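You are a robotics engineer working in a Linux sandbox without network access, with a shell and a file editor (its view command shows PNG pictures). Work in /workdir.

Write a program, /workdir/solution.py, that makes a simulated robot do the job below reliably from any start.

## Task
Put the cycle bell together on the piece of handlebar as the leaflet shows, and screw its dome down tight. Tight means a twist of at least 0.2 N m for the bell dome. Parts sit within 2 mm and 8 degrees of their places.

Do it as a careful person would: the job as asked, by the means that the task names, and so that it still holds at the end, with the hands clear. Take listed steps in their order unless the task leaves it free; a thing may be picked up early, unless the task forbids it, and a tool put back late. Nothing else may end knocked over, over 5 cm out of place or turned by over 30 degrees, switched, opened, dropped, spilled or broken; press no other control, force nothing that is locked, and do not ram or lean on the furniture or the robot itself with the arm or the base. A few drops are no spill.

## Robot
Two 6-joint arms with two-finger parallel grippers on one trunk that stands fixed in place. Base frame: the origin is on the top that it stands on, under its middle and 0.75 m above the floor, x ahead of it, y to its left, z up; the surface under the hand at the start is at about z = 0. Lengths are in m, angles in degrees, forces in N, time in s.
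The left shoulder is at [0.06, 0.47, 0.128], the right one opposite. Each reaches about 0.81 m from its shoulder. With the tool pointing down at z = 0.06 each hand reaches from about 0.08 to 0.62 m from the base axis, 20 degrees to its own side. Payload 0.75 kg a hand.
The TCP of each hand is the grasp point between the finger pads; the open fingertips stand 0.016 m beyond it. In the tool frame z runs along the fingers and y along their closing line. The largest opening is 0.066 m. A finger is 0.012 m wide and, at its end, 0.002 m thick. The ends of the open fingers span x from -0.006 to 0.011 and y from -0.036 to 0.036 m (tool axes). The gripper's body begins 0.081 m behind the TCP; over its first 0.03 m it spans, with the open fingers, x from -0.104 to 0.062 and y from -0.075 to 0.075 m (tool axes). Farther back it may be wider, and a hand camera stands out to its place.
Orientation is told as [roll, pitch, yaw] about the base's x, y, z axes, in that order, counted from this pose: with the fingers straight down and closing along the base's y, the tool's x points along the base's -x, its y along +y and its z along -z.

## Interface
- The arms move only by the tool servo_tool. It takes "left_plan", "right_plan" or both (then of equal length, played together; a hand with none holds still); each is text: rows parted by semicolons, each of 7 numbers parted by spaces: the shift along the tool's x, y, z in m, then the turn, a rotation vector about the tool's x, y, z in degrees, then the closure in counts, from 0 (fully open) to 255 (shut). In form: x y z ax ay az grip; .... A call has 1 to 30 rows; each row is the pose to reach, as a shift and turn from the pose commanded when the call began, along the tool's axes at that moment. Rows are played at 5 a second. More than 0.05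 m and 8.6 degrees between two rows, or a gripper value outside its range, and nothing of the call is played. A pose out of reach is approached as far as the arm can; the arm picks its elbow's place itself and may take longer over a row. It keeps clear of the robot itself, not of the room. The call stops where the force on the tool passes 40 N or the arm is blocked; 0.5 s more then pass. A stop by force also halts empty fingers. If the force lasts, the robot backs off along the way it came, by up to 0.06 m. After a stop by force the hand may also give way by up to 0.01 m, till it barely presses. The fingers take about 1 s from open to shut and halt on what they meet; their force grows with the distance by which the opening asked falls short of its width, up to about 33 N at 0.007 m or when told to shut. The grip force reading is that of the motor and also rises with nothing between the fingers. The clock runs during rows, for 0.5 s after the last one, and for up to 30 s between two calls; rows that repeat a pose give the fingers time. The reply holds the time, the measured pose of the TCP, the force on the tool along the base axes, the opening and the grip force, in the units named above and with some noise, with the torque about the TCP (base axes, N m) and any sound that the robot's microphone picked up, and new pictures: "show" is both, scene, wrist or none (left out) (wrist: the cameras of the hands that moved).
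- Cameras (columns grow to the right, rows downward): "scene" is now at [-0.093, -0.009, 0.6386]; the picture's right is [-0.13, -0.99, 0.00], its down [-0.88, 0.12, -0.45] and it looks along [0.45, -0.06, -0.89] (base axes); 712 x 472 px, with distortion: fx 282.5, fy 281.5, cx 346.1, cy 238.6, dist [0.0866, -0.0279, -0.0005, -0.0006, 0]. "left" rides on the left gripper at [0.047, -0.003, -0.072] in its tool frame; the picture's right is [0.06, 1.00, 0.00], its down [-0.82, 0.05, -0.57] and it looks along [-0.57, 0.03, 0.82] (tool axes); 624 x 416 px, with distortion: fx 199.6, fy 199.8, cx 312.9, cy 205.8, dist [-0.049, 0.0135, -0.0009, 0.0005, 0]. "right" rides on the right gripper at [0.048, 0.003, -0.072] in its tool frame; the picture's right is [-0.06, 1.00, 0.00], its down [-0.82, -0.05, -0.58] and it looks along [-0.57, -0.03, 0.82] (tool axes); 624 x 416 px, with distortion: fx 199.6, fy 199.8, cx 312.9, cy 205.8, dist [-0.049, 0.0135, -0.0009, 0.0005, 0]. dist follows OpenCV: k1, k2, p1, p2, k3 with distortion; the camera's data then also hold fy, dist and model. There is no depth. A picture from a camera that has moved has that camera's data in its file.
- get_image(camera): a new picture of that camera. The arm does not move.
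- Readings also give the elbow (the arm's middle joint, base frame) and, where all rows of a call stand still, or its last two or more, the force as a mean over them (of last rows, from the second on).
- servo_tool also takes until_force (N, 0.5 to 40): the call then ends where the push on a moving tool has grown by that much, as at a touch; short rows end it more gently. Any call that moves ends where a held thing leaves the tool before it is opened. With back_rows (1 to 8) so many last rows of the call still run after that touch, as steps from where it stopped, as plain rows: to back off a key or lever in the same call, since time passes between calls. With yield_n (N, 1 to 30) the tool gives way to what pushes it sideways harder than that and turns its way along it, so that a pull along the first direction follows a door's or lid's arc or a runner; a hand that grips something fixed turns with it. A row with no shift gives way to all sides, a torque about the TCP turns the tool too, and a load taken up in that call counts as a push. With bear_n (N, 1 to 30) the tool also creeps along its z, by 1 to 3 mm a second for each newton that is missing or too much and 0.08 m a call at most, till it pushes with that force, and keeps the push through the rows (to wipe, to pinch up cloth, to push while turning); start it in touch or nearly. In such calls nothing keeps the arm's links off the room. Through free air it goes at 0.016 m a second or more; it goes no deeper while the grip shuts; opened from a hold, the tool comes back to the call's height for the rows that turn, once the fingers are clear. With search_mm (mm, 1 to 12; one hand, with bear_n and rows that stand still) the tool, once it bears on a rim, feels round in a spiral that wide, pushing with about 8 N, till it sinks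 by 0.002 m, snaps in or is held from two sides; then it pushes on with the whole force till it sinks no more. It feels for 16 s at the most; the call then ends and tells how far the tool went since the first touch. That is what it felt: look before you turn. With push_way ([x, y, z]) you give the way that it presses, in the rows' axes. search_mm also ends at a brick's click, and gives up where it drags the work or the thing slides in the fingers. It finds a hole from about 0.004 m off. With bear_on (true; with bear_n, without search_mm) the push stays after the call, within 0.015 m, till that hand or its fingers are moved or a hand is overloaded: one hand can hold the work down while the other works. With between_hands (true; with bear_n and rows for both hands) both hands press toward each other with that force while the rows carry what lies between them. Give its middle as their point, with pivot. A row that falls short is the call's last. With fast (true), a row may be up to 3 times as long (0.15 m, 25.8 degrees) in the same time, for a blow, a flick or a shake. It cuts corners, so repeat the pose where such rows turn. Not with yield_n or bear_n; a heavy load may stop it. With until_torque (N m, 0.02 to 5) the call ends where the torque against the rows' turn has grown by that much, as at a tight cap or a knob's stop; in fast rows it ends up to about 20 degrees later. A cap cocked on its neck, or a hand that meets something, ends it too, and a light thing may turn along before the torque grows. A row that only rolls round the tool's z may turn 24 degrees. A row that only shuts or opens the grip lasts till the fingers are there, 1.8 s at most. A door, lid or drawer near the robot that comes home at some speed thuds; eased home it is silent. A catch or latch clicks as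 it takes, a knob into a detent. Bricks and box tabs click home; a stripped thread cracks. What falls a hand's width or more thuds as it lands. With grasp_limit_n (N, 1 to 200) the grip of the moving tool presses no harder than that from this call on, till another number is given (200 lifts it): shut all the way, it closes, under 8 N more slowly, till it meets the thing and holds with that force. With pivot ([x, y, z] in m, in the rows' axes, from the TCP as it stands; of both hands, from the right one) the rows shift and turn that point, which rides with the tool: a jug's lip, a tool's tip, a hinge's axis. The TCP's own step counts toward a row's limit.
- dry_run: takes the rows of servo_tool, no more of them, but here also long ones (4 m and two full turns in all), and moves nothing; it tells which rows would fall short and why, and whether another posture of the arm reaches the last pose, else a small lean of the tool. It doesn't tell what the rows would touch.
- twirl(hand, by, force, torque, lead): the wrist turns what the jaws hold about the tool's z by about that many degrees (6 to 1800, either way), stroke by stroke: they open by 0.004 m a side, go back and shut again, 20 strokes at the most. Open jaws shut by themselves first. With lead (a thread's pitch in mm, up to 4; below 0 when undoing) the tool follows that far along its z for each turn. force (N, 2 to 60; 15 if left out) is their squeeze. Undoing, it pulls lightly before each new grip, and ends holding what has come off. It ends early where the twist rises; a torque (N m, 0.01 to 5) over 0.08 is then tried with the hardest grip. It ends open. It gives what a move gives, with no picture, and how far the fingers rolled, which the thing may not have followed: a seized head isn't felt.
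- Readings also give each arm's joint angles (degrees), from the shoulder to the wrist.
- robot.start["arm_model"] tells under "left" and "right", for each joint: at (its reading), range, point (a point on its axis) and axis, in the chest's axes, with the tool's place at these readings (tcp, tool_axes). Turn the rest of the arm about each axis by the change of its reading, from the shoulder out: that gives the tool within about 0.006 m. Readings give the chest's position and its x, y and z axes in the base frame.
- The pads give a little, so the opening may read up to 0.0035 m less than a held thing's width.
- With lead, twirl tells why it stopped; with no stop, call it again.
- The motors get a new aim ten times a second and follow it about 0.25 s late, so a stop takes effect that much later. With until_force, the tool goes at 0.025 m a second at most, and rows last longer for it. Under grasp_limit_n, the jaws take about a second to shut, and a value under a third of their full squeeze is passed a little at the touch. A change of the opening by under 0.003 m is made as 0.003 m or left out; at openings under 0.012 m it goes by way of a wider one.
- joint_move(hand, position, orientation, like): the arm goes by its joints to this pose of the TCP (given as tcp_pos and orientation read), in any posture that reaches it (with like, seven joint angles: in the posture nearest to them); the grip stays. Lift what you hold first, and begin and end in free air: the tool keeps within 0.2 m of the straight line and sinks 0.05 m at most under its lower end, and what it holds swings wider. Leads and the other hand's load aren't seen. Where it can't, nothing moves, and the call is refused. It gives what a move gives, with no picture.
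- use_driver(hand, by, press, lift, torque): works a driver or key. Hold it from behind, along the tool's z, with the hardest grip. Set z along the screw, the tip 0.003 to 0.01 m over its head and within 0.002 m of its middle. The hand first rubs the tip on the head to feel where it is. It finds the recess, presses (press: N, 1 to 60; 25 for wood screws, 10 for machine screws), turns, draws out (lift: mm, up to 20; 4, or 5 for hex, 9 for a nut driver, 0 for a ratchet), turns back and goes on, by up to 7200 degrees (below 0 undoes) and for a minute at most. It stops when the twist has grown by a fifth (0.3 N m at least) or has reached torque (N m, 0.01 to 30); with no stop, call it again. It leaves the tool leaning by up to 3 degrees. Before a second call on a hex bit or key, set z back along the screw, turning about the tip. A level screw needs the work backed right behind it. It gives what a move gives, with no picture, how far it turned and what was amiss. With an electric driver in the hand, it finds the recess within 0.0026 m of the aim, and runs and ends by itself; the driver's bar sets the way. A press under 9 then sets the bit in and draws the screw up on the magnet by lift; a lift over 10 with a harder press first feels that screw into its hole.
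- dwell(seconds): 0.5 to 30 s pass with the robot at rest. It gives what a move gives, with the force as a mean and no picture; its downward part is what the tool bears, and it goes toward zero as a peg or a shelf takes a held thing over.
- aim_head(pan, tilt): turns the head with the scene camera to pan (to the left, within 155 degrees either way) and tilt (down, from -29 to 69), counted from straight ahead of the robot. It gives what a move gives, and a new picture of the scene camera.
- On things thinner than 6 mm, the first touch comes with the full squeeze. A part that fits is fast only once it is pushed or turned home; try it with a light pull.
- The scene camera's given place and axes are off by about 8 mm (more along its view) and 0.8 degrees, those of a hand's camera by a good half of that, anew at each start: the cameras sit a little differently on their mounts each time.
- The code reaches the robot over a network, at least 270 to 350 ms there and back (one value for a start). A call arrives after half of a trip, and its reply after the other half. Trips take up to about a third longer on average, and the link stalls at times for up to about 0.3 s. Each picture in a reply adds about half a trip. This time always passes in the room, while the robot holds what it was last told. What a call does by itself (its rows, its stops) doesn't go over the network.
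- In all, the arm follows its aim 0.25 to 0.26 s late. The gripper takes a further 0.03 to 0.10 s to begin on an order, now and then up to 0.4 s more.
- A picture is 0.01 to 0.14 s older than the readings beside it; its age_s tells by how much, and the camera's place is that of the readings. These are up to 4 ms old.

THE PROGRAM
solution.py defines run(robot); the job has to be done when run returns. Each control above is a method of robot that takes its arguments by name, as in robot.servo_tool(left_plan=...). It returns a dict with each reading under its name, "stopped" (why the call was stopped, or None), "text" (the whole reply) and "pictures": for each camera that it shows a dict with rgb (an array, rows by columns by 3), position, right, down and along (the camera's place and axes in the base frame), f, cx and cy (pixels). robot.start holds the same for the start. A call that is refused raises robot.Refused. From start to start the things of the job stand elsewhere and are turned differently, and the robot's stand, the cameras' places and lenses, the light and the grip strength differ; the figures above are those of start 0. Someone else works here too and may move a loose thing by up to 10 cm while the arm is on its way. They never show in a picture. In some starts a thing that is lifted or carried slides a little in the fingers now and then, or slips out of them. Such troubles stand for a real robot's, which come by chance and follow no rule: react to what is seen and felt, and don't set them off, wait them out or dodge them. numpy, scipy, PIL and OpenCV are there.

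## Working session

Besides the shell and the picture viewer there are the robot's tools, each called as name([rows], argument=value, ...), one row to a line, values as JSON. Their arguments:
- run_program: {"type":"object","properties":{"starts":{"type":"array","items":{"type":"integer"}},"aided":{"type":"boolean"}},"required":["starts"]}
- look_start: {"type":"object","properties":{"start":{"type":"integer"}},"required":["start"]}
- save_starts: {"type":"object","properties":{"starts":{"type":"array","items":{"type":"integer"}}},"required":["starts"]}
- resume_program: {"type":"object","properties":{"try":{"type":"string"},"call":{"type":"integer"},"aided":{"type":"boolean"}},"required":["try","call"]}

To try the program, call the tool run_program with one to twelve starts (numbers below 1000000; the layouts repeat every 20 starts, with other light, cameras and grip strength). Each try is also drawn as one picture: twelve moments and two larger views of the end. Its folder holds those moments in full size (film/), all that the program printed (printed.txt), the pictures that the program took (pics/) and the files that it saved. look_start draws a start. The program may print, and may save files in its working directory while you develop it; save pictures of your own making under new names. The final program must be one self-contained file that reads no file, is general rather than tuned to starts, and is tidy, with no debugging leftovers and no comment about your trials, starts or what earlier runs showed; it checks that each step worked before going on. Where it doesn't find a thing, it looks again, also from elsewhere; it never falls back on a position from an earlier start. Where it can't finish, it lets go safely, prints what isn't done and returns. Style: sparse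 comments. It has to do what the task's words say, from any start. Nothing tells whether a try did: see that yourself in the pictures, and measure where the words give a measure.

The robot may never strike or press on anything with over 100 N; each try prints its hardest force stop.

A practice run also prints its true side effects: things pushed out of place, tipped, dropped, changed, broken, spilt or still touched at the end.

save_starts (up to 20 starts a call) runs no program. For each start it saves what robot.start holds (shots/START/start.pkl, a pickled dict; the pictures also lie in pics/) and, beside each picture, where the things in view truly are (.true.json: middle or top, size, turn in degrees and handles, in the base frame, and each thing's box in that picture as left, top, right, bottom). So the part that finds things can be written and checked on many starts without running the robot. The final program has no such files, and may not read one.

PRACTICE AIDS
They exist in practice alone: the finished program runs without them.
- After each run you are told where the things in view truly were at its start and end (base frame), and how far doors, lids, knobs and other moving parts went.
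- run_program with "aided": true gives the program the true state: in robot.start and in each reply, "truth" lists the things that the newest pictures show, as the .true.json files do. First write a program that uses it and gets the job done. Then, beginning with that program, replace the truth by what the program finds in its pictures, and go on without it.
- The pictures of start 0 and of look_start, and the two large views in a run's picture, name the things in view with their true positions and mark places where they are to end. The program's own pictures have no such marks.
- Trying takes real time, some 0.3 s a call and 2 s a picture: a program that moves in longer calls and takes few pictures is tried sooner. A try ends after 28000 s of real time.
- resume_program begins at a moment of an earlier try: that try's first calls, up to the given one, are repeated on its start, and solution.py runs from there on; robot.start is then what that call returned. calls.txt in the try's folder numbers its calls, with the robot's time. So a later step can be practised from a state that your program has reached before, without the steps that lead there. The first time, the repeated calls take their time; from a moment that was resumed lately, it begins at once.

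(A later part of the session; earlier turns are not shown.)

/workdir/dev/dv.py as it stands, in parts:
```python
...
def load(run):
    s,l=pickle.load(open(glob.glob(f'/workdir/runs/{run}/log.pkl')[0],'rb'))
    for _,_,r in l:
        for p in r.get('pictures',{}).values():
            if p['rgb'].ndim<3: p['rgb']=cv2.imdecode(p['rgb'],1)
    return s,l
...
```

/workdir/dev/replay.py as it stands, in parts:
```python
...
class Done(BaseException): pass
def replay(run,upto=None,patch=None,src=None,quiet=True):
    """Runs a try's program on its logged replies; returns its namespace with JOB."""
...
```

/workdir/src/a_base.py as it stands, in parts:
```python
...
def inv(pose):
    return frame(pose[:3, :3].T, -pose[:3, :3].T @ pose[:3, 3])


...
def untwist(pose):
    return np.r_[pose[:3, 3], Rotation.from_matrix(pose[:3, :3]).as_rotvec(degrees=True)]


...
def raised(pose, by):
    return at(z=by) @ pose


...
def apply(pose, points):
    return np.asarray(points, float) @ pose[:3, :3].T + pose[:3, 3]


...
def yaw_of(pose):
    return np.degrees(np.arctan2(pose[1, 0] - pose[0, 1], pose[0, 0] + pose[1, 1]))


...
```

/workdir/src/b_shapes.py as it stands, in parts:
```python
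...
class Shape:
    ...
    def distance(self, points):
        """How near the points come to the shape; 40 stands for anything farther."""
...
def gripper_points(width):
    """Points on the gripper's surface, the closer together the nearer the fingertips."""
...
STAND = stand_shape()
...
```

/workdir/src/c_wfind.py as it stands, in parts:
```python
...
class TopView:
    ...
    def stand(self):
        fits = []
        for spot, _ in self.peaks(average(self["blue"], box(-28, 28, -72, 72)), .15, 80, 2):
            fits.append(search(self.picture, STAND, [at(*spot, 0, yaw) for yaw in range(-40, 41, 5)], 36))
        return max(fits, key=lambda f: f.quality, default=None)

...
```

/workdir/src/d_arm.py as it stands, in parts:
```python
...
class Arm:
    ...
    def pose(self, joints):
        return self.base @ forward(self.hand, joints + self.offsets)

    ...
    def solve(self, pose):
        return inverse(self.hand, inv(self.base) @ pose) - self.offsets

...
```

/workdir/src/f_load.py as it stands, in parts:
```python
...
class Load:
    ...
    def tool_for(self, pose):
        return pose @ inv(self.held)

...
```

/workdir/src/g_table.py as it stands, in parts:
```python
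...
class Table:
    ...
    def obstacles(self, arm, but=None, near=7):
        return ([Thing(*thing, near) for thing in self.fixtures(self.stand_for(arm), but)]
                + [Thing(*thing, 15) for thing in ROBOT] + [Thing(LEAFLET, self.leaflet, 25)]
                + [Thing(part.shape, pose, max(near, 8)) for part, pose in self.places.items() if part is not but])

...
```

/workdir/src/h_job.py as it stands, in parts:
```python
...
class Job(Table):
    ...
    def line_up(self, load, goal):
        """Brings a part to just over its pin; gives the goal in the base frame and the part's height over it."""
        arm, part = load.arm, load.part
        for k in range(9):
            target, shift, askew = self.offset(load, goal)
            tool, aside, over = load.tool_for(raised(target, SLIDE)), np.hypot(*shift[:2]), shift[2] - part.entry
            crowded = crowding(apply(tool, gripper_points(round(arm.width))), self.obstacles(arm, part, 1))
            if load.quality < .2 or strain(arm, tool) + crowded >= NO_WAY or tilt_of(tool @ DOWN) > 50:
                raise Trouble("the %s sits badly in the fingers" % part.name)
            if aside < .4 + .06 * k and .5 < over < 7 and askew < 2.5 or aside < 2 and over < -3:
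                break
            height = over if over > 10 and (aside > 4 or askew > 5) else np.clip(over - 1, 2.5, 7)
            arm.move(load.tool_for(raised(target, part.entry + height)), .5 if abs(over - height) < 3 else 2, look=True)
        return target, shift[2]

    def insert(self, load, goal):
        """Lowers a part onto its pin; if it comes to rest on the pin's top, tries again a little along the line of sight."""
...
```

```bash
cd /workdir && python3 dev/check.py 023; grep -n -B14 "TROUBLE" runs/023_start165/notes.txt | cut -c1-190; grep -n -B10 -A6 "TROUBLE" runs/023_start178/notes.txt | cut -c1-190
```

```text
023_start160 |lev 0.0 +4 t3 @43 |gea 0.0 +0 t1 @88 |bri 0.9 +0 t2 @115 |str 0.0 +0 t0 @147 |dom 0.0 +0 t0 @175 F14 [0.52] NOT IN:2 SLID:1 TROUBLE:1
023_start162 |lev 0.0 +3 t3 @30 |gea 1.0 +0 t0 @70 |bri 0.9 +0 t2 @94 |str 0.0 +0 t0 @117 |dom 0.0 +0 t0 @140 F14 [0.53] SLID:1
023_start164 |lev 0.0 +2 t3 @29 |gea 1.0 +0 t0 @64/66 |bri 0.9 +0 t2 @94 |str 0.0 +0 t0 @126 |dom 0.0 +0 t0 @150 F12 [0.53]
023_start165 |lev 0.0 +3 t3 @29 |gea 0.0 +0 t0 @82 |bri 0.9 +0 t2 @134 |str 0.0 +0 t0 @159 |dom 0.0 +0 t0 @184 F16 [0.56] SLID:1 RELAY:2 TROUBLE:1 examined:1
023_start167 |lev 0.0 +0 t3 @34 |gea 1.0 +0 t1 @56 |bri 0.9 +0 t2 @91 |str 0.0 +0 t0 @118 |dom 0.0 +0 t0 @144 F16 [0.54]
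023_start170 |lev 0.0 +1 t3 @33 |gea 1.0 +0 t0 @66 |bri 0.9 +0 t1 @96 |str 0.0 +0 t0 @121 |dom 0.0 +0 t0 @148 F13 [0.52] NOT IN:1 SLID:1 RELAY:1
023_start172 |lev 0.0 +3 t3 @28/30 |gea 1.0 +0 t2 @63 |bri 0.9 +0 t2 @86 |str 0.0 +0 t0 @114 |dom 0.0 +0 t0 @143 F16 [0.7]
023_start173 |lev 0.0 +2 t3 @30 |gea 0.0 +0 t1 @63/65 |bri 0.9 +0 t2 @92 |str 0.0 +0 t0 @119 |dom 0.0 +0 t0 @145 F14 [0.72]
023_start175 |lev 0.0 +2 t3 @34 |gea 1.0 +0 t0 @65 |bri 0.9 +0 t2 @107 |str 0.0 +0 t0 @136 |dom 0.0 +0 t0 @162 F16 [0.55] SLID:3 TROUBLE:1
023_start177 |lev 0.0 +4 t3 @48 |gea 0.0 +0 t1 @76 |bri 0.9 +0 t2 @96 |str 0.0 +0 t0 @126 |dom 0.0 +0 t0 @149 F13 [0.68] TROUBLE:1
023_start178 |lev 0.0 +1 t3 @30 |gea 1.0 +0 t1 @58 |bri 0.9 +0 t2 @83 |str 0.0 +0 t0 @114 |dom 0.0 +0 t0 @146 F12 [0.51] SLID:1 TROUBLE:1
023_start179 |lev 0.0 +1 t3 @32 |gea 1.0 +0 t0 @61 |bri 0.9 +1 t2 @93 |str 0.0 +0 t0 @137 |dom 0.0 +0 t0 @159 F15 [0.61] RELAY:2 TROUBLE:1
52-[39]   sees striker rest 0.65 [ 292.01 -198.39   -0.01] 92.27 0.01 moved 11.48
53-[39]  plan left final 0.52 (0, 0, 6.7, 0, 18, 3.7, 0, False) lean 0 open 32 costs 0.01 0.51 [319.28   5.57]
54-[41]   refit [ 0.54  0.01 -0.9 ] -0.63 0.93 at [233.42  58.5   -0.96]
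55-[42]   refit [-0.49  0.17  0.07] 0.21 0.83 at [232.93  58.67  -0.89]
56-[43]   at [-0.33  0.86 -0.61] [0.2, -1.8, 2.9]
57-[45]    held [-0.02  0.01  0.02  0.07  0.73 -0.03] 0.75 loose [ 0.05 -0.   -0.01  0.07  1.99 -0.47] 0.80
58-[45]   width 16.00 21.40 miss [-1.62  0.01 -0.62]
59-[46]    held [-0.01  0.01  0.02  0.02  0.29 -0.03] 0.77 loose [ 0.07 -0.02  0.05  0.14  2.11 -0.63] 0.87
60-[47]    held [ 0.03 -0.   -0.01  0.03  0.18  0.05] 0.79 loose [ 0.18 -0.   -0.13  0.24  1.68  1.02] 0.82
61-[47]    sight [-0.46  0.12 -0.05  0.01  0.04  0.02] 0.79 255.55
62-[47]   offset [ 0.65 -1.76 42.29] [ 0.04  0.26 -0.66] over entry 25.29 [-0.7, 2.0, 0.0]
63-[48]    held [-0.    0.    0.    0.04  0.13  0.01] 0.76 loose [ 0.3  -0.02 -0.31  0.16  2.07  0.02] 0.84
64-[48]    sight [-0.71  0.28  0.13 -0.02  0.07  0.06] 0.74 213.30
65-[48]   offset [-1.   1.6 19.4] [0.08 0.58 0.11] over entry 2.40 [4.3, -5.5, 0.5]
66:[48] TROUBLE the gear wheel sits badly in the fingers
214-[151]   RESULT thumb lever [-0.3   0.1  -0.04] [ 0.04 -0.06  0.12] 0.69 62.55
215-[151]   RESULT dome [-0.83 -0.12  1.56] [ 0.27  0.1  -3.75] 0.94 120.00
216-[151] ===== screw
217-[158]   calib left [-2.75  9.    1.7   0.26  0.97 -0.47] 0.43 347.93
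218-[159]   calib left [-1.75  7.72  0.78  3.56  2.37 -0.02] 0.43 321.66
219-[161]   calib left [-2.22 -3.66  1.97 -0.04  2.4  -0.1 ] 0.25 339.07
220-[162]   calib left [-1.83 -2.28  2.22  0.77  1.94 -0.34] 0.28 347.35
221-[163]   calib left [-2.21  9.13  1.84 -0.32  1.59 -0.5 ] 0.46 341.59
222-[164]   calib left [-0.55 -1.04 -0.4   0.88 -0.79  0.1 ] 0.42 349.36
223-[165]   calib left [-0.67  0.25 -0.33  0.16  2.47  0.05] 0.43 354.09
224:[165] TROUBLE the left camera does not show the stand
225-[165] ===== screw
226-[166]   calib left [-0.61 -0.32 -0.32  0.42  0.79  0.11] 0.42 352.75
227-[167]   calib left [-0.44 -0.55 -0.42  0.82  0.58  0.09] 0.47 340.39
228-[169]   calib left [-0.38 -1.21 -0.12  0.93 -0.01  0.24] 0.67 174.68
229-[170]   calib left [ 0.05 -0.61 -0.12  0.77  0.23  0.02] 0.73 173.68
230-[170]   stand [274.38  31.8 ] -1.09 offsets [ 0.    0.39 -0.32  1.25 -1.37 -0.06] base [-8.4  -3.26]
```

```bash
cd /workdir && cat dev/replay.py; cat dev/dv.py | head -60; sed -n 66,110p runs/023_start165/notes.txt | cut -c1-190
```

```text
import pickle,glob,cv2,numpy as np,types
class Done(BaseException): pass
def replay(run,upto=None,patch=None,src=None,quiet=True):
    """Runs a try's program on its logged replies; returns its namespace with JOB."""
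    d=glob.glob(f'/workdir/runs/{run}')[0]
    start,log=pickle.load(open(d+'/log.pkl','rb'))
    code=open(src or d+'/solution.py').read().split('\n# DEV')[0]
    ns={'note':(lambda *a:None) if quiet else (lambda *a:print('[%d]'%R.n,*a)),'print':lambda *a:None}
    class R:
        n=0
        class Refused(Exception): pass
        def __getattr__(s,name):
            def f(**k):
                if R.n>=min(len(log),upto or 1e9): raise Done()
                o=log[R.n]; R.n+=1
                if o[0]!=name: print('differs at',R.n); raise Done()
                r=o[2]
                return {**r,'pictures':{c:{**p,'rgb':cv2.imdecode(p['rgb'],1)} for c,p in r.get('pictures',{}).items()}}
            return f
    R.start=start
    exec(compile(code,d+'/solution.py','exec'),ns); ns['R']=R; ns['LOG']=log
    if patch: patch(ns)
    ns['JOB']=ns['Job'](R())
    try: ns['JOB'].work()
    except Done: pass
    return ns
import sys,glob,pickle,json
sys.path.insert(0,'/workdir/dev')
for f in sorted(glob.glob('/workdir/src/*.py')): exec(compile(open(f).read(),f,'exec'),globals())
from util import sheet,crop,views,grid
np.set_printoptions(precision=2,suppress=True,linewidth=220)
def note(*a): print(*[('%.2f'%x if isinstance(x,float) else x) for x in a])
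def load(run):
    s,l=pickle.load(open(glob.glob(f'/workdir/runs/{run}/log.pkl')[0],'rb'))
    for _,_,r in l:
        for p in r.get('pictures',{}).values():
            if p['rgb'].ndim<3: p['rgb']=cv2.imdecode(p['rgb'],1)
    return s,l
def draw(pic,items,centre,w=120,h=100,s=4,label=None,reach=None):
    u=pic.pixels(np.array(centre,float)).astype(int); x0=int(np.clip(u[0]-w//2,0,pic.rgb.shape[1]-w)); y0=int(np.clip(u[1]-h//2,0,pic.rgb.shape[0]-h))
    im=crop(np.clip(pic.rgb,0,255).astype('uint8'),x0,y0,w,h,s,label,1.15)
    for (shape,pose),col in zip(items,((0,255,0),(255,255,0),(0,255,255),(255,0,255))*3):
        for p in pic.outline(shape,pose)[1]: cv2.circle(im,tuple(np.round((p-[x0,y0]+.5)*s*8-4).astype(int).tolist()),5,col,-1,cv2.LINE_AA,3)
        if reach:
            m=pic.match(shape,pose,reach)
            for p in m[1][m[3]>0]: cv2.circle(im,tuple(np.round((p-[x0,y0]+.5)*s*8-4).astype(int).tolist()),5,(255,0,255),-1,cv2.LINE_AA,3)
    return im
def read_tool(r,h): return frame(Rotation.from_euler('xyz',r[h+'_orientation'],degrees=True).as_matrix(),np.array(r[h+'_tcp_pos'])*1000)@DOWN
NAMES={'red thumb lever':'lever','cream gear wheel':'gear','blue gear bridge':'bridge','bell striker':'striker','bell dome':'dome','striker rest':'rest','bell leaflet':'leaflet'}
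def truth(k):
    out={}
    for c in ('left','right','scene'):
        for t in json.load(open(f'/workdir/shots/{k%20}/pics/000_{c}.true.json'))['things']:
            if t['name'] in NAMES: out[NAMES[t['name']]]=(np.array(t['centre'])*1000,t['yaw'])
    return out
def scene_of(k):
    s,l=load('01[12]_start%d'%(20+k))
    return Picture([r for _,_,r in l if 'scene' in r.get('pictures',{})][-1]['pictures']['scene'])
def true_poses(k):
    t=truth(k); out={}
    for n,(c,y) in t.items(): out[n]=at(c[0],c[1],0,y)
    if 'lever' in out: out['lever']=out['lever']@at(0,5,0,84.4)
    return out
def drop_views():
    out=[]
    for run in sorted(glob.glob('/workdir/runs/016_*')):
        s,l=load(run.split('/')[-1])
        for _,_,r in l:
            if 'cam' in r:
                name,hand,cam,mount,width,stand,t=r['cam']; p=Picture(r['pictures'][hand]); p.camera=cam; p.block_fingers(mount,width)
                out.append((run[-3:],name,p,stand,t))
    return out
[48] TROUBLE the gear wheel sits badly in the fingers
[54]   down -1.15 -1.15 0.44 [-0.3, 0.6, 8.5]
[57] ===== assemble gear wheel
[60]   sees gear wheel 0.97 [234.27  -0.75   2.64] 129.14 36.07 moved 4.62
[60]   sees striker 0.35 [414.75 -83.39   0.  ] -1.52 0.00 moved 10.44
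[60]   sees dome 0.63 [127.08  75.56  -0.  ] 0.48 0.00 moved 5.53
[60]   sees striker rest 0.93 [ 283.27 -191.01   -0.01] 90.92 0.00 moved 11.44
[63]   sees gear wheel 0.92 [230.85   2.04  -0.04] -0.11 0.00 moved 4.41
[63]   sees gear bridge 0.25 [361.14 -60.11  -0.  ] 96.03 0.00 moved 9.07
[63]   sees striker rest 0.80 [ 290.67 -195.47   -0.05] 93.31 0.02 moved 8.64
[66]   examined 2 0.85 [230.66   2.21  -1.42] 3.68 0.12 -1.43
[66]  plan left final 1.24 (0, 0, 6.7, 0, 18, 3.7, 0, False) lean 12 open 32 costs 0.56 0.68 [319.28   5.57]
[68]   refit [ 0.17 -0.69 -0.52] 0.32 0.94 at [230.83   1.52  -1.94]
[69]   refit [-0.1   0.14  0.39] -0.06 0.84 at [230.73   1.66  -1.54]
[70]   at [ 0.64  0.95 -1.13] [1.1, -1.7, 2.1]
[72]    held [-0.04  0.04  0.18 -0.01  0.23  0.28] 0.81 loose [0.05 0.04 0.18 0.02 1.36 0.5 ] 0.81
[72]   width 16.00 21.10 miss [-0.83  0.04 -1.25]
[73]    held [-0.01 -0.    0.06 -0.    0.08  0.15] 0.79 loose [0.07 0.   0.29 0.08 2.44 1.35] 0.80
[74]    held [ 0.75 -0.11  0.6  -0.01 -0.1   0.14] 0.70 loose [ 0.5  -0.09  1.21  0.05  0.4   2.28] 0.75
[74]    sight [ 0.62 -0.57  0.29  0.04 -0.16 -0.22] 0.76 202.57
[74]   offset [-1.67  1.58 36.97] [-0.4   0.17  0.18] over entry 19.97 [5.3, -9.8, 1.4]
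[75]    held [ 0.71 -0.11  0.67 -0.01 -0.23  0.1 ] 0.76 loose [ 0.29 -0.07  1.55 -0.03 -0.36  1.37] 0.78
[75]    sight [ 0.43 -0.35 -0.21  0.   -0.12 -0.18] 0.76 200.91
[75]   offset [ 0.74 -0.87 26.45] [-0.13 -0.32  0.24] over entry 9.45 [1.3, -1.4, 2.2]
[76]    held [ 0.75 -0.09  0.65 -0.02 -0.05  0.02] 0.70 loose [ 0.43 -0.07  1.5   0.    0.93 -0.09] 0.77
[76]    sight [ 0.27 -0.57  0.07  0.02 -0.16 -0.16] 0.76 196.42
[76]   offset [ 0.09  0.73 22.94] [-0.07  0.44  0.07] over entry 5.94 [4.4, -7.5, 0.6]
[77]    held [ 0.72 -0.07  0.66 -0.02 -0.12  0.01] 0.62 loose [ 0.49 -0.05  1.31 -0.06  0.81 -0.84] 0.69
[77]    sight [ 0.29 -0.52 -0.01 -0.02 -0.16 -0.17] 0.77 188.10
[77]   offset [-0.63  0.41 18.24] [-0.27  0.31 -0.04] over entry 1.24 [4.7, -8.3, 1.4]
[78]    held [ 0.72 -0.06  0.67 -0.02 -0.06 -0.03] 0.66 loose [ 0.27 -0.02  1.7  -0.09  0.5  -1.6 ] 0.75
[78]    sight [ 0.13 -0.13 -0.14  0.03 -0.18 -0.2 ] 0.76 188.31
[78]   offset [-0.38  0.29 17.58] [-0.18  0.34  0.  ] over entry 0.58 [0.3, 0.5, -1.7]
[79]    held [ 0.69 -0.11  0.66 -0.02 -0.19  0.1 ] 0.64 loose [ 0.29 -0.08  1.58 -0.02  0.28  0.35] 0.72
[79]    sight [ 0.07 -0.25 -0.19 -0.02 -0.14 -0.15] 0.75 193.74
[79]   offset [ 0.11 -0.21 16.92] [ 0.28 -0.63 -0.03] over entry -0.08 [2.7, -5.9, 3.9]
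[80]    held [ 0.7  -0.11  0.64 -0.02 -0.13  0.09] 0.66 loose [ 0.27 -0.06  1.61 -0.05  0.36  1.32] 0.70
[80]    sight [ 0.15 -0.25 -0.35 -0.03 -0.17 -0.12] 0.75 193.33
[80]   offset [ 0.45  0.04 17.  ] [ 0.24 -0.27 -0.01] over entry 0.00 [-4.6, 7.4, 2.2]
[81]    held [ 0.79 -0.08  0.55 -0.04 -0.07 -0.1 ] 0.67 loose [ 0.74 -0.06  0.99 -0.09  1.69 -1.88] 0.69
[81]    sight [ 0.28 -0.48 -0.53  0.01 -0.18 -0.15] 0.73 184.16
[81]   offset [-0.01  0.8   5.6 ] [-0.04  0.34  0.08] over entry -11.40 [0.3, -1.0, 1.5]
[82]    held [ 0.88 -0.04  0.56 -0.02 -0.15 -0.08] 0.48 loose [-0.24  0.1   1.12 -0.04 26.22 -2.14] 0.62
[82]    SLID
[82]    sight [ 0.03 -0.32 -0.3   0.04 -0.16 -0.11] 0.77 177.32
```

```bash
cd /workdir && cat > /tmp/r.py <<'E'
import sys; sys.path.insert(0,'/workdir/dev')
from replay import *
np.set_printoptions(precision=2,suppress=True)
def patch(ns):
    J=ns['Job']; old=J.line_up
    def lu(self,load,goal):
        try: return old(self,load,goal)
        except ns['Trouble']:
            arm=load.arm; target=arm.stand@goal
            tool=load.tool_for(ns['raised'](target,2.5)); print('q',arm.solve(tool),ns['strain'](arm,tool),ns['yaw_of'](goal),load.contact)
            pts=ns['apply'](tool,ns['gripper_points'](round(arm.width)))
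            for t in self.obstacles(arm,load.part,1): print(t.margin,t.pose[:3,3],t.shape.distance(ns['apply'](ns['inv'](t.pose),pts)))
            raise Done()
    J.line_up=lu
replay('023_start165',patch=patch)
E
OMP_NUM_THREADS=1 python3 /tmp/r.py; sed -n 110,125p runs/023_start165/notes.txt | cut -c1-190
```

```text
q [-59.65  36.35  66.34  -3.15  72.95  -4.02] 0.0 -59.99999999999999 [-1.62  0.02 -4.31]
1 [318.58  20.55   0.  ] -0.5139427680130506
1 [299.69  17.66  46.  ] 2.4313247977294083
15 [0. 0. 0.] 40.0
15 [0. 0. 0.] 40.0
15 [ 60. 470.   0.] 40.0
15 [  60. -470.    0.] 40.0
25 [464. -72.   0.] 40.0
8 [354.88 -66.61  -0.  ] 40.0
8 [421.48 -75.41  -0.01] 40.0
8 [127.02  70.03   0.02] 40.0
8 [ 292.01 -198.39   -0.01] 40.0
[82]    sight [ 0.03 -0.32 -0.3   0.04 -0.16 -0.11] 0.77 177.32
[82]   offset [ 0.41  1.71 -0.  ] [ 0.21 26.6   1.99] over entry -17.00 [0.7, -3.3, 12.0]
[87]    sight [ 0.29  0.81 -0.27 -0.03 -0.05  0.08] 0.77 290.29
[87]   RESULT thumb lever [-0.17  0.07  0.1 ] [ 0.14 -0.13  2.8 ] 0.62 151.42
[87]   RESULT gear wheel [ 0.11  0.19 -0.66] [-0.42  0.58 -1.37] 0.79 95.82
[87] ===== assemble gear bridge
[90]   sees gear bridge 0.73 [354.98 -66.57  -0.  ] 105.84 0.00 moved 8.92
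[90]   sees striker rest 0.93 [ 283.15 -191.01   -0.01] 89.62 0.01 moved 8.74
[90]  plan right RELAY to tilt 0 5.64 (0, 0, 3.15, 0, 8, 2.6, 0.5, False) lean 0 open 22 costs 0.76 0.66 [125.  -0.]
[95]   calib right [13.74 11.03 -0.48 -1.34 -3.56  3.6 ] 0.76 358.74
[96]   calib right [ 0.79 -0.92  0.29 -0.3  -0.35 -0.14] 0.73 356.40
[98]   calib right [ 0.24 -0.49 -0.56 -0.14 -0.    0.03] 0.75 312.76
[99]   calib right [-0.05 -0.25 -0.14 -0.15  0.03  0.05] 0.80 333.98
[99]   stand [318.58  20.55] 1.42 offsets [ 0.   -0.25  0.23  3.51  0.4   2.76] base [  7.36 -17.61]
[102]   sees gear bridge 0.82 [357.19 -66.43  -0.03] 110.33 0.00 moved 2.22
[102]   sees striker 0.34 [418.93 -82.32  -0.02] 177.88 0.00 moved 4.20
```

```bash
cd /workdir && cat > /tmp/r.py <<'E'
import sys; sys.path.insert(0,'/workdir/dev')
from replay import *
np.set_printoptions(precision=2,suppress=True)
def patch(ns):
    globals().update({k:v for k,v in ns.items() if k not in('print','note')})
    J=ns['Job']; old=J.line_up; op=J.pick
    def pk(self,part,way):
        self.way=way; return op(self,part,way)
    J.pick=pk
    def lu(self,load,goal):
        try: return old(self,load,goal)
        except ns['Trouble']:
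            arm=load.arm; target=arm.stand@goal; w=self.way
            tool=load.tool_for(raised(target,2.5)); print(untwist(inv(w.end.tool)@tool),w.end.cost,w.hold.blindness,yaw_of(w.end.pose))
            for T in (tool,w.end.tool):
              for wd in (16,18,23):
                pts=apply(inv(arm.stand)@T,gripper_points(wd))
                ds=[((pts@o.T-l).max(1).min(),pts[(pts@o.T-l).max(1).argmin()]) for o,l,c in STAND.solids[4:]]
                print(wd,[(round(d,1),p.round(0)) for d,p in ds])
            raise Done()
    J.line_up=lu
replay('023_start165',patch=patch)
E
OMP_NUM_THREADS=1 python3 /tmp/r.py | sed 's/np.float64//g;s/array//g'
```

```text
[ 1.71 -0.02  0.6  -0.01 -0.45  0.11] 0.5079171681573714 0.0 -57.29518149408435
16 [((4.8), ([-12., -14.,  51.])), ((-0.5), ([ 2.,  0., 76.])), ((7.6), ([-13., -10.,  70.])), ((6.7), ([  9., -14.,  51.]))]
18 [((4.8), ([-13., -15.,  51.])), ((0.4), ([ 3.,  0., 73.])), ((7.4), ([-14., -11.,  70.])), ((7.7), ([ 10., -14.,  51.]))]
23 [((4.8), ([-15., -16.,  51.])), ((2.6), ([ 6.,  0., 67.])), ((8.7), ([-16., -12.,  70.])), ((10.2), ([ 12., -12.,  51.]))]
16 [((5.5), ([  9., -15.,  52.])), ((0.6), ([ 3., -1., 77.])), ((9.1), ([-13., -12.,  70.])), ((6.7), ([  6., -10.,  52.]))]
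18 [((5.5), ([ 10., -15.,  52.])), ((1.2), ([ 4., -1., 77.])), ((8.9), ([-13., -12.,  70.])), ((7.7), ([ 7., -9., 52.]))]
23 [((5.5), ([ 13., -14.,  52.])), ((3.1), ([ 6., -0., 73.])), ((10.2), ([-16., -13.,  70.])), ((10.2), ([ 11., -11.,  52.]))]
```

```bash
cd /workdir && for d in runs/018_* runs/021_* runs/023_*; do awk -v d=${d#runs/} '/=====/{st=$4} /   held/{h=$0} /SLID/{p=1;print d,st,substr(h,1,140)} p&&/offset|width|TROUBLE|down/{print "        ",substr($0,1,100);p=0}' $d/notes.txt; done | sed 's/  */ /g'
```

```text
018_start149 thumb [35] held [ 0.15 -0.22 0.56 0.08 1.06 2.9 ] 0.52 loose [ 0.32 -0.23 1.14 0.56 5.87 2.67] 0.72
 [35] offset [-0.41 -0.11 16.44] [ 0.81 4.24 -0.49] over entry -0.56 [-1.5, 3.5, 9.3]
018_start149 thumb [40] held [-0.45 0.01 -0.41 -0.17 0.77 1. ] 0.39 loose [-0.12 0.02 -0.61 0.26 7.6 0.49] 0.64
 [40] offset [-0.44 -0.01 16.56] [ 1.77 6.63 -0.5 ] over entry -0.44 [-1.6, -1.0, 11.8]
018_start149 thumb [51] held [-0.43 -0.01 -0.18 -0.05 1.32 -0.29] 0.35 loose [-0.28 0.01 -0.07 0.09 6.25 -0.49] 0.54
 [51] offset [ 2.29 -1.31 17.57] [ 0.82 4.4 -0.08] over entry 0.57 [1.0, -2.4, 11.6]
021_start140 thumb [31] held [-0.23 -0. -0.1 -0.17 1.7 -1.25] 0.50 loose [-0.01 0.03 -0.44 -0.74 11.73 -1.41] 0.79
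 [31] offset [ 1.04 -0.78 17.61] [-0.11 11.1 1.56] over entry 0.61 [3.8, -3.8, 14.4]
021_start140 thumb [36] held [-0.07 -0.21 -0.24 -0.19 0.22 -3.3 ] 0.33 loose [ 0.02 -0.36 -0.63 -0.45 11.21 -2.88] 0.79
 [36] offset [-0.38 -0.64 17.05] [-0.47 9.52 2.17] over entry 0.05 [-3.2, 3.9, 7.9]
021_start142 striker [112] held [-0.53 -0.06 -0.14 -0.1 -0.44 -0.22] 0.21 loose [-1.5 0. 0.36 0.07 0.24 -3.37] 0.31
 [112] offset [ 0.22 0.2 -0.77] [0.09 0.09 0.13] over entry -29.77 [1.2, -1.4, 10.3]
021_start144 gear [108] held [-0.14 0.02 -0.04 -0.01 0.29 0.33] 0.66 loose [-0.07 -0.04 -0.97 -0.01 10.66 0.35] 0.84
 [108] offset [2.09 1.49 6.56] [-9.75 0.02 -0.36] over entry -0.24 [0.3, 1.6, 10.2]
021_start144 dome [166] held [ 0.11 0.1 -0.29 -0.09 0.58 0.25] 0.70 loose [ 0.02 -0.03 -0.57 -0.7 3.99 1.44] 0.85
 [166] offset [1.48 1.86 9.81] [ 0.95 3.66 -1.08] over entry 3.81 [5.5, -7.8, 0.2]
021_start148 gear [106] held [-0.29 -0.01 0.14 0. -1.28 -0.13] 0.37 loose [-0.56 -0.02 1.28 0.05 -6.22 -0.7 ] 0.53
 [106] offset [-0.17 0.82 32.07] [4.96 0.5 1.12] over entry 25.27 [5.9, -6.7, 0.6]
021_start148 striker [176] held [ -0.76 -0.2 -0.08 0.3 0.23 -10.17] 0.26 loose [ -1.03 -0.25 0.56 -0.09 -2. -12.4 ] 0.38
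 [176] offset [-0.47 -1.49 30.37] [1.25 4.22 8.42] over entry 1.37 [1.7, -4.7, -0.7]
021_start151 gear [78] held [ 0.02 0.04 0.04 -0.02 0.1 0.03] 0.47 loose [ 0.48 0.02 -0.29 -0.01 6.44 0.58] 0.60
 [78] offset [-0.03 0.43 -1.25] [-0.1 6.35 -0.57] over entry -18.25 [0.7, -1.6, 2.0]
023_start160 thumb [37] held [-0.56 -0.15 -0.03 -0.34 0.8 -4.94] 0.41 loose [ 0.12 -0.04 -0.46 -1.22 7.64 -5.96] 0.72
 [37] offset [-0.78 -0.07 16.69] [0.79 6.09 0.76] over entry -0.31 [-1.2, -0.6, 10.4]
023_start162 thumb [21] held [ 0.61 -0.04 0.68 1.13 -2.18 -10.77] 0.47 loose [ 0.73 -0.34 0.63 0.99 -2.57 -11.83] 0.73
 [21] width 7.20 32.50 miss [-0.19 -0.1 -1.53]
023_start165 gear [82] held [ 0.88 -0.04 0.56 -0.02 -0.15 -0.08] 0.48 loose [-0.24 0.1 1.12 -0.04 26.22 -2.14] 0.62
 [82] offset [ 0.41 1.71 -0. ] [ 0.21 26.6 1.99] over entry -17.00 [0.7, -3.3, 12.0]
023_start170 dome [145] held [-0.23 0.02 -0.27 0.48 0.45 -0. ] 0.53 loose [-0.22 0.05 -0.92 1.13 4.21 -0.92] 0.68
 [145] offset [ 0.36 -0.02 9.08] [-0.85 3.76 0.85] over entry 3.08 [-2.1, -6.9, -0.8]
023_start175 thumb [26] held [-0.06 -0.17 -0.03 0.26 0.05 -5.82] 0.38 loose [-0.16 0.03 0.15 0.08 -0.56 -9.03] 0.76
 [26] offset [-0.71 0.86 21.99] [ 0.09 0.53 -0.07] over entry 4.99 [3.2, -6.1, 0.8]
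023_start175 striker [136] held [-0.18 -0.01 0.01 -0.07 -0.31 1.48] 0.20 loose [-1.56 -0.02 0.01 -0.16 -2.23 -3.76] 0.38
 [136] offset [ 0.32 -0.1 1.27] [ 1.49 -0.11 0.24] over entry -27.73 [-1.3, 1.0, 1.9]
023_start175 dome [157] held [ 0.71 0. -0.17 -0.01 -0.13 -0.03] 0.29 loose [ 0.38 0.02 4.54 -0.26 2.31 0.67] 0.89
 [157] offset [-1.46 -1.69 30.6 ] [ 0.25 2.06 -1.01] over entry 24.60 [0.1, 0.2, 1.6]
023_start178 dome [146] held [ 0.15 0.07 -0.5 0.07 0.31 0.04] 0.63 loose [ 0.21 0.03 -1.61 0.74 6.26 -2.11] 0.79
 [146] offset [-0.28 -0.97 1.19] [-0.79 5.63 2.36] over entry -4.81 [1.2, 2.6, -3.1]
```

```bash
cd /workdir && cat runs/*/notes.txt 2>/dev/null | grep STOPPED | sed 's/^\[[0-9]*\] //; s/[0-9.]\+/N/g' | sort | uniq -c | sort -rn | cut -c1-220 | head; grep -l -i "left the\|slip\|leaves" runs/*/calls.txt runs/*/notes.txt runs/*/printed.txt 2>/dev/null | head; ls runs | cut -c1-3 | uniq -c | tr '\n' ' '
```

```text
     21 STOPPED stopped in row N (left hand): the torque grew by the amount asked; the commanded pose is now the measured one
     15 STOPPED stopped in row N (right hand): the torque grew by the amount asked; the commanded pose is now the measured one
      7 STOPPED stopped in row N (right hand): the force on the tool passed its limit at N N (the readings are from after the stop); the commanded pose is now the measured one
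      3 STOPPED stopped in row N (right hand): the held thing left the tool; the commanded pose is now the measured one
      2 STOPPED stopped in row N (left hand): the held thing left the tool; the commanded pose is now the measured one
      2 STOPPED stopped in row N (left hand): it sank and bears again, or is held from two sides; the commanded pose is now the measured one
      1 STOPPED the grip shut on nothing
      1 STOPPED stopped in row N (right hand): the arm was blocked; the commanded pose is now the measured one
      1 STOPPED stopped in row N (right hand): the arm was blocked (upper arm on something outside); the commanded pose is now the measured one
      1 STOPPED stopped in row N (left hand): the force on the tool passed its limit at N N (the readings are from after the stop); the commanded pose is now the measured one
runs/014_start101/notes.txt
runs/017_start126/notes.txt
runs/017_start127/notes.txt
runs/017_start131/notes.txt
runs/020_start149/notes.txt
runs/014_start101/printed.txt
runs/017_start126/printed.txt
      1 002       1 003       1 004       1 005       3 006       3 007       1 008       1 009       1 010      10 011      10 012       1 013       4 014       1 015       6 016      12 017       4 018       1 019       1 020      10 021       1 022      12 023 
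```

```bash
cd /workdir && for d in 014_start101 017_start126 017_start127 017_start131 020_start149; do echo "## $d"; grep -B3 -A7 "held thing left" runs/$d/notes.txt | cut -c1-150 | head -24; done
```

```text
## 014_start101
[22]   at [0.9  0.3  0.47]
[24]   width 7.60 24.30
[25]    held [-0.39 -0.02  0.02 -0.03 -0.91  0.99] 0.67 loose [-0.12  0.03  0.35  0.01 -3.72  1.06] 0.73
[26] STOPPED stopped in row 9 (right hand): the held thing left the tool; the commanded pose is now the measured one
[26] TROUBLE the right hand was stopped on its way: stopped in row 9 (right hand): the held thing left the tool; the commanded pose is now the measure
[28] ===== thumb lever
[30]   sees thumb lever 0.35 [531.82 -84.82   0.  ] -87.68 moved 47.06
[30]   sees gear wheel 0.70 [318.04 234.95  -0.01] -0.00 moved 0.13
[30]   sees gear bridge 0.62 [444.52  27.18   0.  ] 136.83 moved 0.18
[30]   sees striker 0.33 [491.6   73.12   0.  ] 43.21 moved 0.33
[30]   sees dome 0.61 [289.09 -67.65  -0.01] 0.00 moved 9.34
[30]   sees striker rest 0.92 [ 341.7  -179.73   -0.01] 90.29 moved 0.19
## 017_start126
[61]   width 16.20 27.50
[62]    held [ 0.54 -0.02  0.2   0.    0.05  0.11] 0.13 loose [ 2.89 -0.03  2.55  0.02  3.38  0.32] 0.66
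[62]    SLID
[64] STOPPED stopped in row 6 (right hand): the held thing left the tool; the commanded pose is now the measured one
[64] REPLY heard thud
[64] TROUBLE the right hand was stopped on its way: stopped in row 6 (right hand): the held thing left the tool; the commanded pose is now the measure
[66] ===== gear wheel
[68]   sees gear wheel 0.45 [213.18  20.8   -0.  ] -0.00 moved 84.34
[68]   sees gear bridge 0.85 [ 355.28 -219.19   -0.  ] 105.42 moved 0.05
[68]   sees striker 0.48 [ 78.95 -59.31   0.  ] 96.86 moved 0.07
[68]   sees dome 0.74 [ 340.95 -312.37    0.01] -0.00 moved 0.16
[68]   sees striker rest 0.91 [ 232.49 -288.03   -0.01] 89.44 moved 0.09
[68]  plan right final 0.28 Grip(yaw=0, depth=5, width=18, cost=0) lean 0.00 yaws 75.00 -62.46 [270.05 -86.02]
## 017_start127
[30]    SLID
[30]    sight [ 0.06 -0.14 -0.24  0.07 -0.24  0.07] 0.71 246.21
[30]   offset [ 9.73 10.   26.61] [ 1.88  0.59 19.19] over entry 9.61 [-3.2, 13.7, -2.0]
[31] STOPPED stopped in row 8 (left hand): the held thing left the tool; the commanded pose is now the measured one
[31] TROUBLE the thumb lever is not in the fingers
[33] ===== thumb lever
[35]   sees gear wheel 0.71 [248.36 127.38  -0.01] 0.00 moved 0.04
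[35]   sees gear bridge 0.75 [ 450.32 -132.83   -0.01] 102.01 moved 0.68
[35]   sees striker 0.39 [ 379.55 -262.99   -0.  ] 52.93 moved 0.19
[35]   sees dome 0.50 [265.04 -40.57  -0.02] -0.00 moved 0.33
[35]   sees striker rest 0.91 [ 329.15 -189.39   -0.02] 89.58 moved 0.03
## 017_start131
[29]    held [-0.08  0.01 -0.06 -0.    0.1  -0.19] 0.09 loose [-0.33  0.04 -0.09  0.02  3.34 -3.1 ] 0.11
[29]    sight [ 0.36 -0.14 -0.1   0.05  0.01 -0.07] 0.75 177.65
[29]   offset [-1.11 -1.1  19.82] [-0.07  0.14 -0.27] over entry 2.82 [-3.6, -5.1, -2.9]
[30] STOPPED stopped in row 6 (left hand): the held thing left the tool; the commanded pose is now the measured one
[32] TROUBLE the thumb lever is not in the fingers
[34] ===== thumb lever
[36]   sees gear wheel 0.94 [ 217.44 -122.7    -0.  ] -0.00 moved 557.22
[36]   sees gear bridge 0.67 [292.36 -18.84   0.  ] 71.66 moved 0.11
[36]   sees striker 0.38 [175.26  95.4    0.  ] 83.54 moved 0.05
[36]   sees dome 0.54 [ 19.95 146.36  -0.02] -0.00 moved 0.02
[36]   sees striker rest 0.93 [ 193.49 -187.71    0.01] 90.78 moved 0.05
## 020_start149
[306] more 845.30 [(0.068, 32.0, 0)] aim 70.53 q6 65.68 yaw -9.14 [-0.16, 0.03, -0.29] [-14.4, -7.0, 4.1] 47.30 27.40 None []
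[307] more 847.70 [(0.068, 32.0, 0)] aim 71.73 q6 66.70 yaw -9.61 [-0.16, 0.04, -0.16] [-21.5, -12.2, 10.0] 33.60 30.80 None []
[308] more 849.60 [(0.068, 32.0, 0)] aim 72.93 q6 66.69 yaw -9.61 [-0.01, 0.11, -0.01] [-22.2, -14.5, 3.7] 33.30 32.30 None []
[309] STOPPED stopped in row 1 (right hand): the held thing left the tool; the commanded pose is now the measured one
[309] more 851.10 [(0.068, 32.0, 0)] aim 74.13 q6 67.60 yaw -9.75 [-0.13, 0.05, -0.02] [2.5, 5.2, 2.5] 0.00 25.60 stopped in row 1 (right hand): the h
[310] more 853.00 [(0.068, 32.0, 0)] aim 75.33 q6 68.61 yaw -10.74 [-0.08, 0.02, 0.0] [1.3, 3.7, 1.5] 0.00 24.90 None []
[311] more 854.80 [(0.068, 32.0, 0)] aim 76.53 q6 69.80 yaw -11.94 [-0.13, 0.11, 0.04] [1.8, 2.0, 0.6] 0.00 25.60 None []
[312] more 856.60 [(0.068, 32.0, 0)] aim 77.73 q6 70.92 yaw -13.04 [-0.01, 0.01, 0.01] [-0.4, 1.1, 0.2] 0.00 25.10 None []
[313] more 858.50 [(0.068, 32.0, 0)] aim 78.93 q6 72.11 yaw -14.24 [-0.11, 0.07, 0.0] [1.2, 2.8, 1.1] 0.00 24.90 None []
[314] more 860.40 [(0.068, 32.0, 0)] aim 80.13 q6 73.42 yaw -15.54 [0.03, -0.02, -0.03] [-1.0, -1.7, -0.4] 0.00 25.30 None []
[315] more 862.20 [(0.068, 32.0, 0)] aim 81.33 q6 74.59 yaw -16.74 [-0.08, 0.08, 0.01] [1.3, 2.9, 0.5] 0.00 25.00 None []
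[316] more 864.10 [(0.068, 32.0, 0)] aim 82.53 q6 75.72 yaw -17.85 [-0.11, 0.08, -0.02] [2.2, 4.3, 1.0] 0.00 25.10 None []
```

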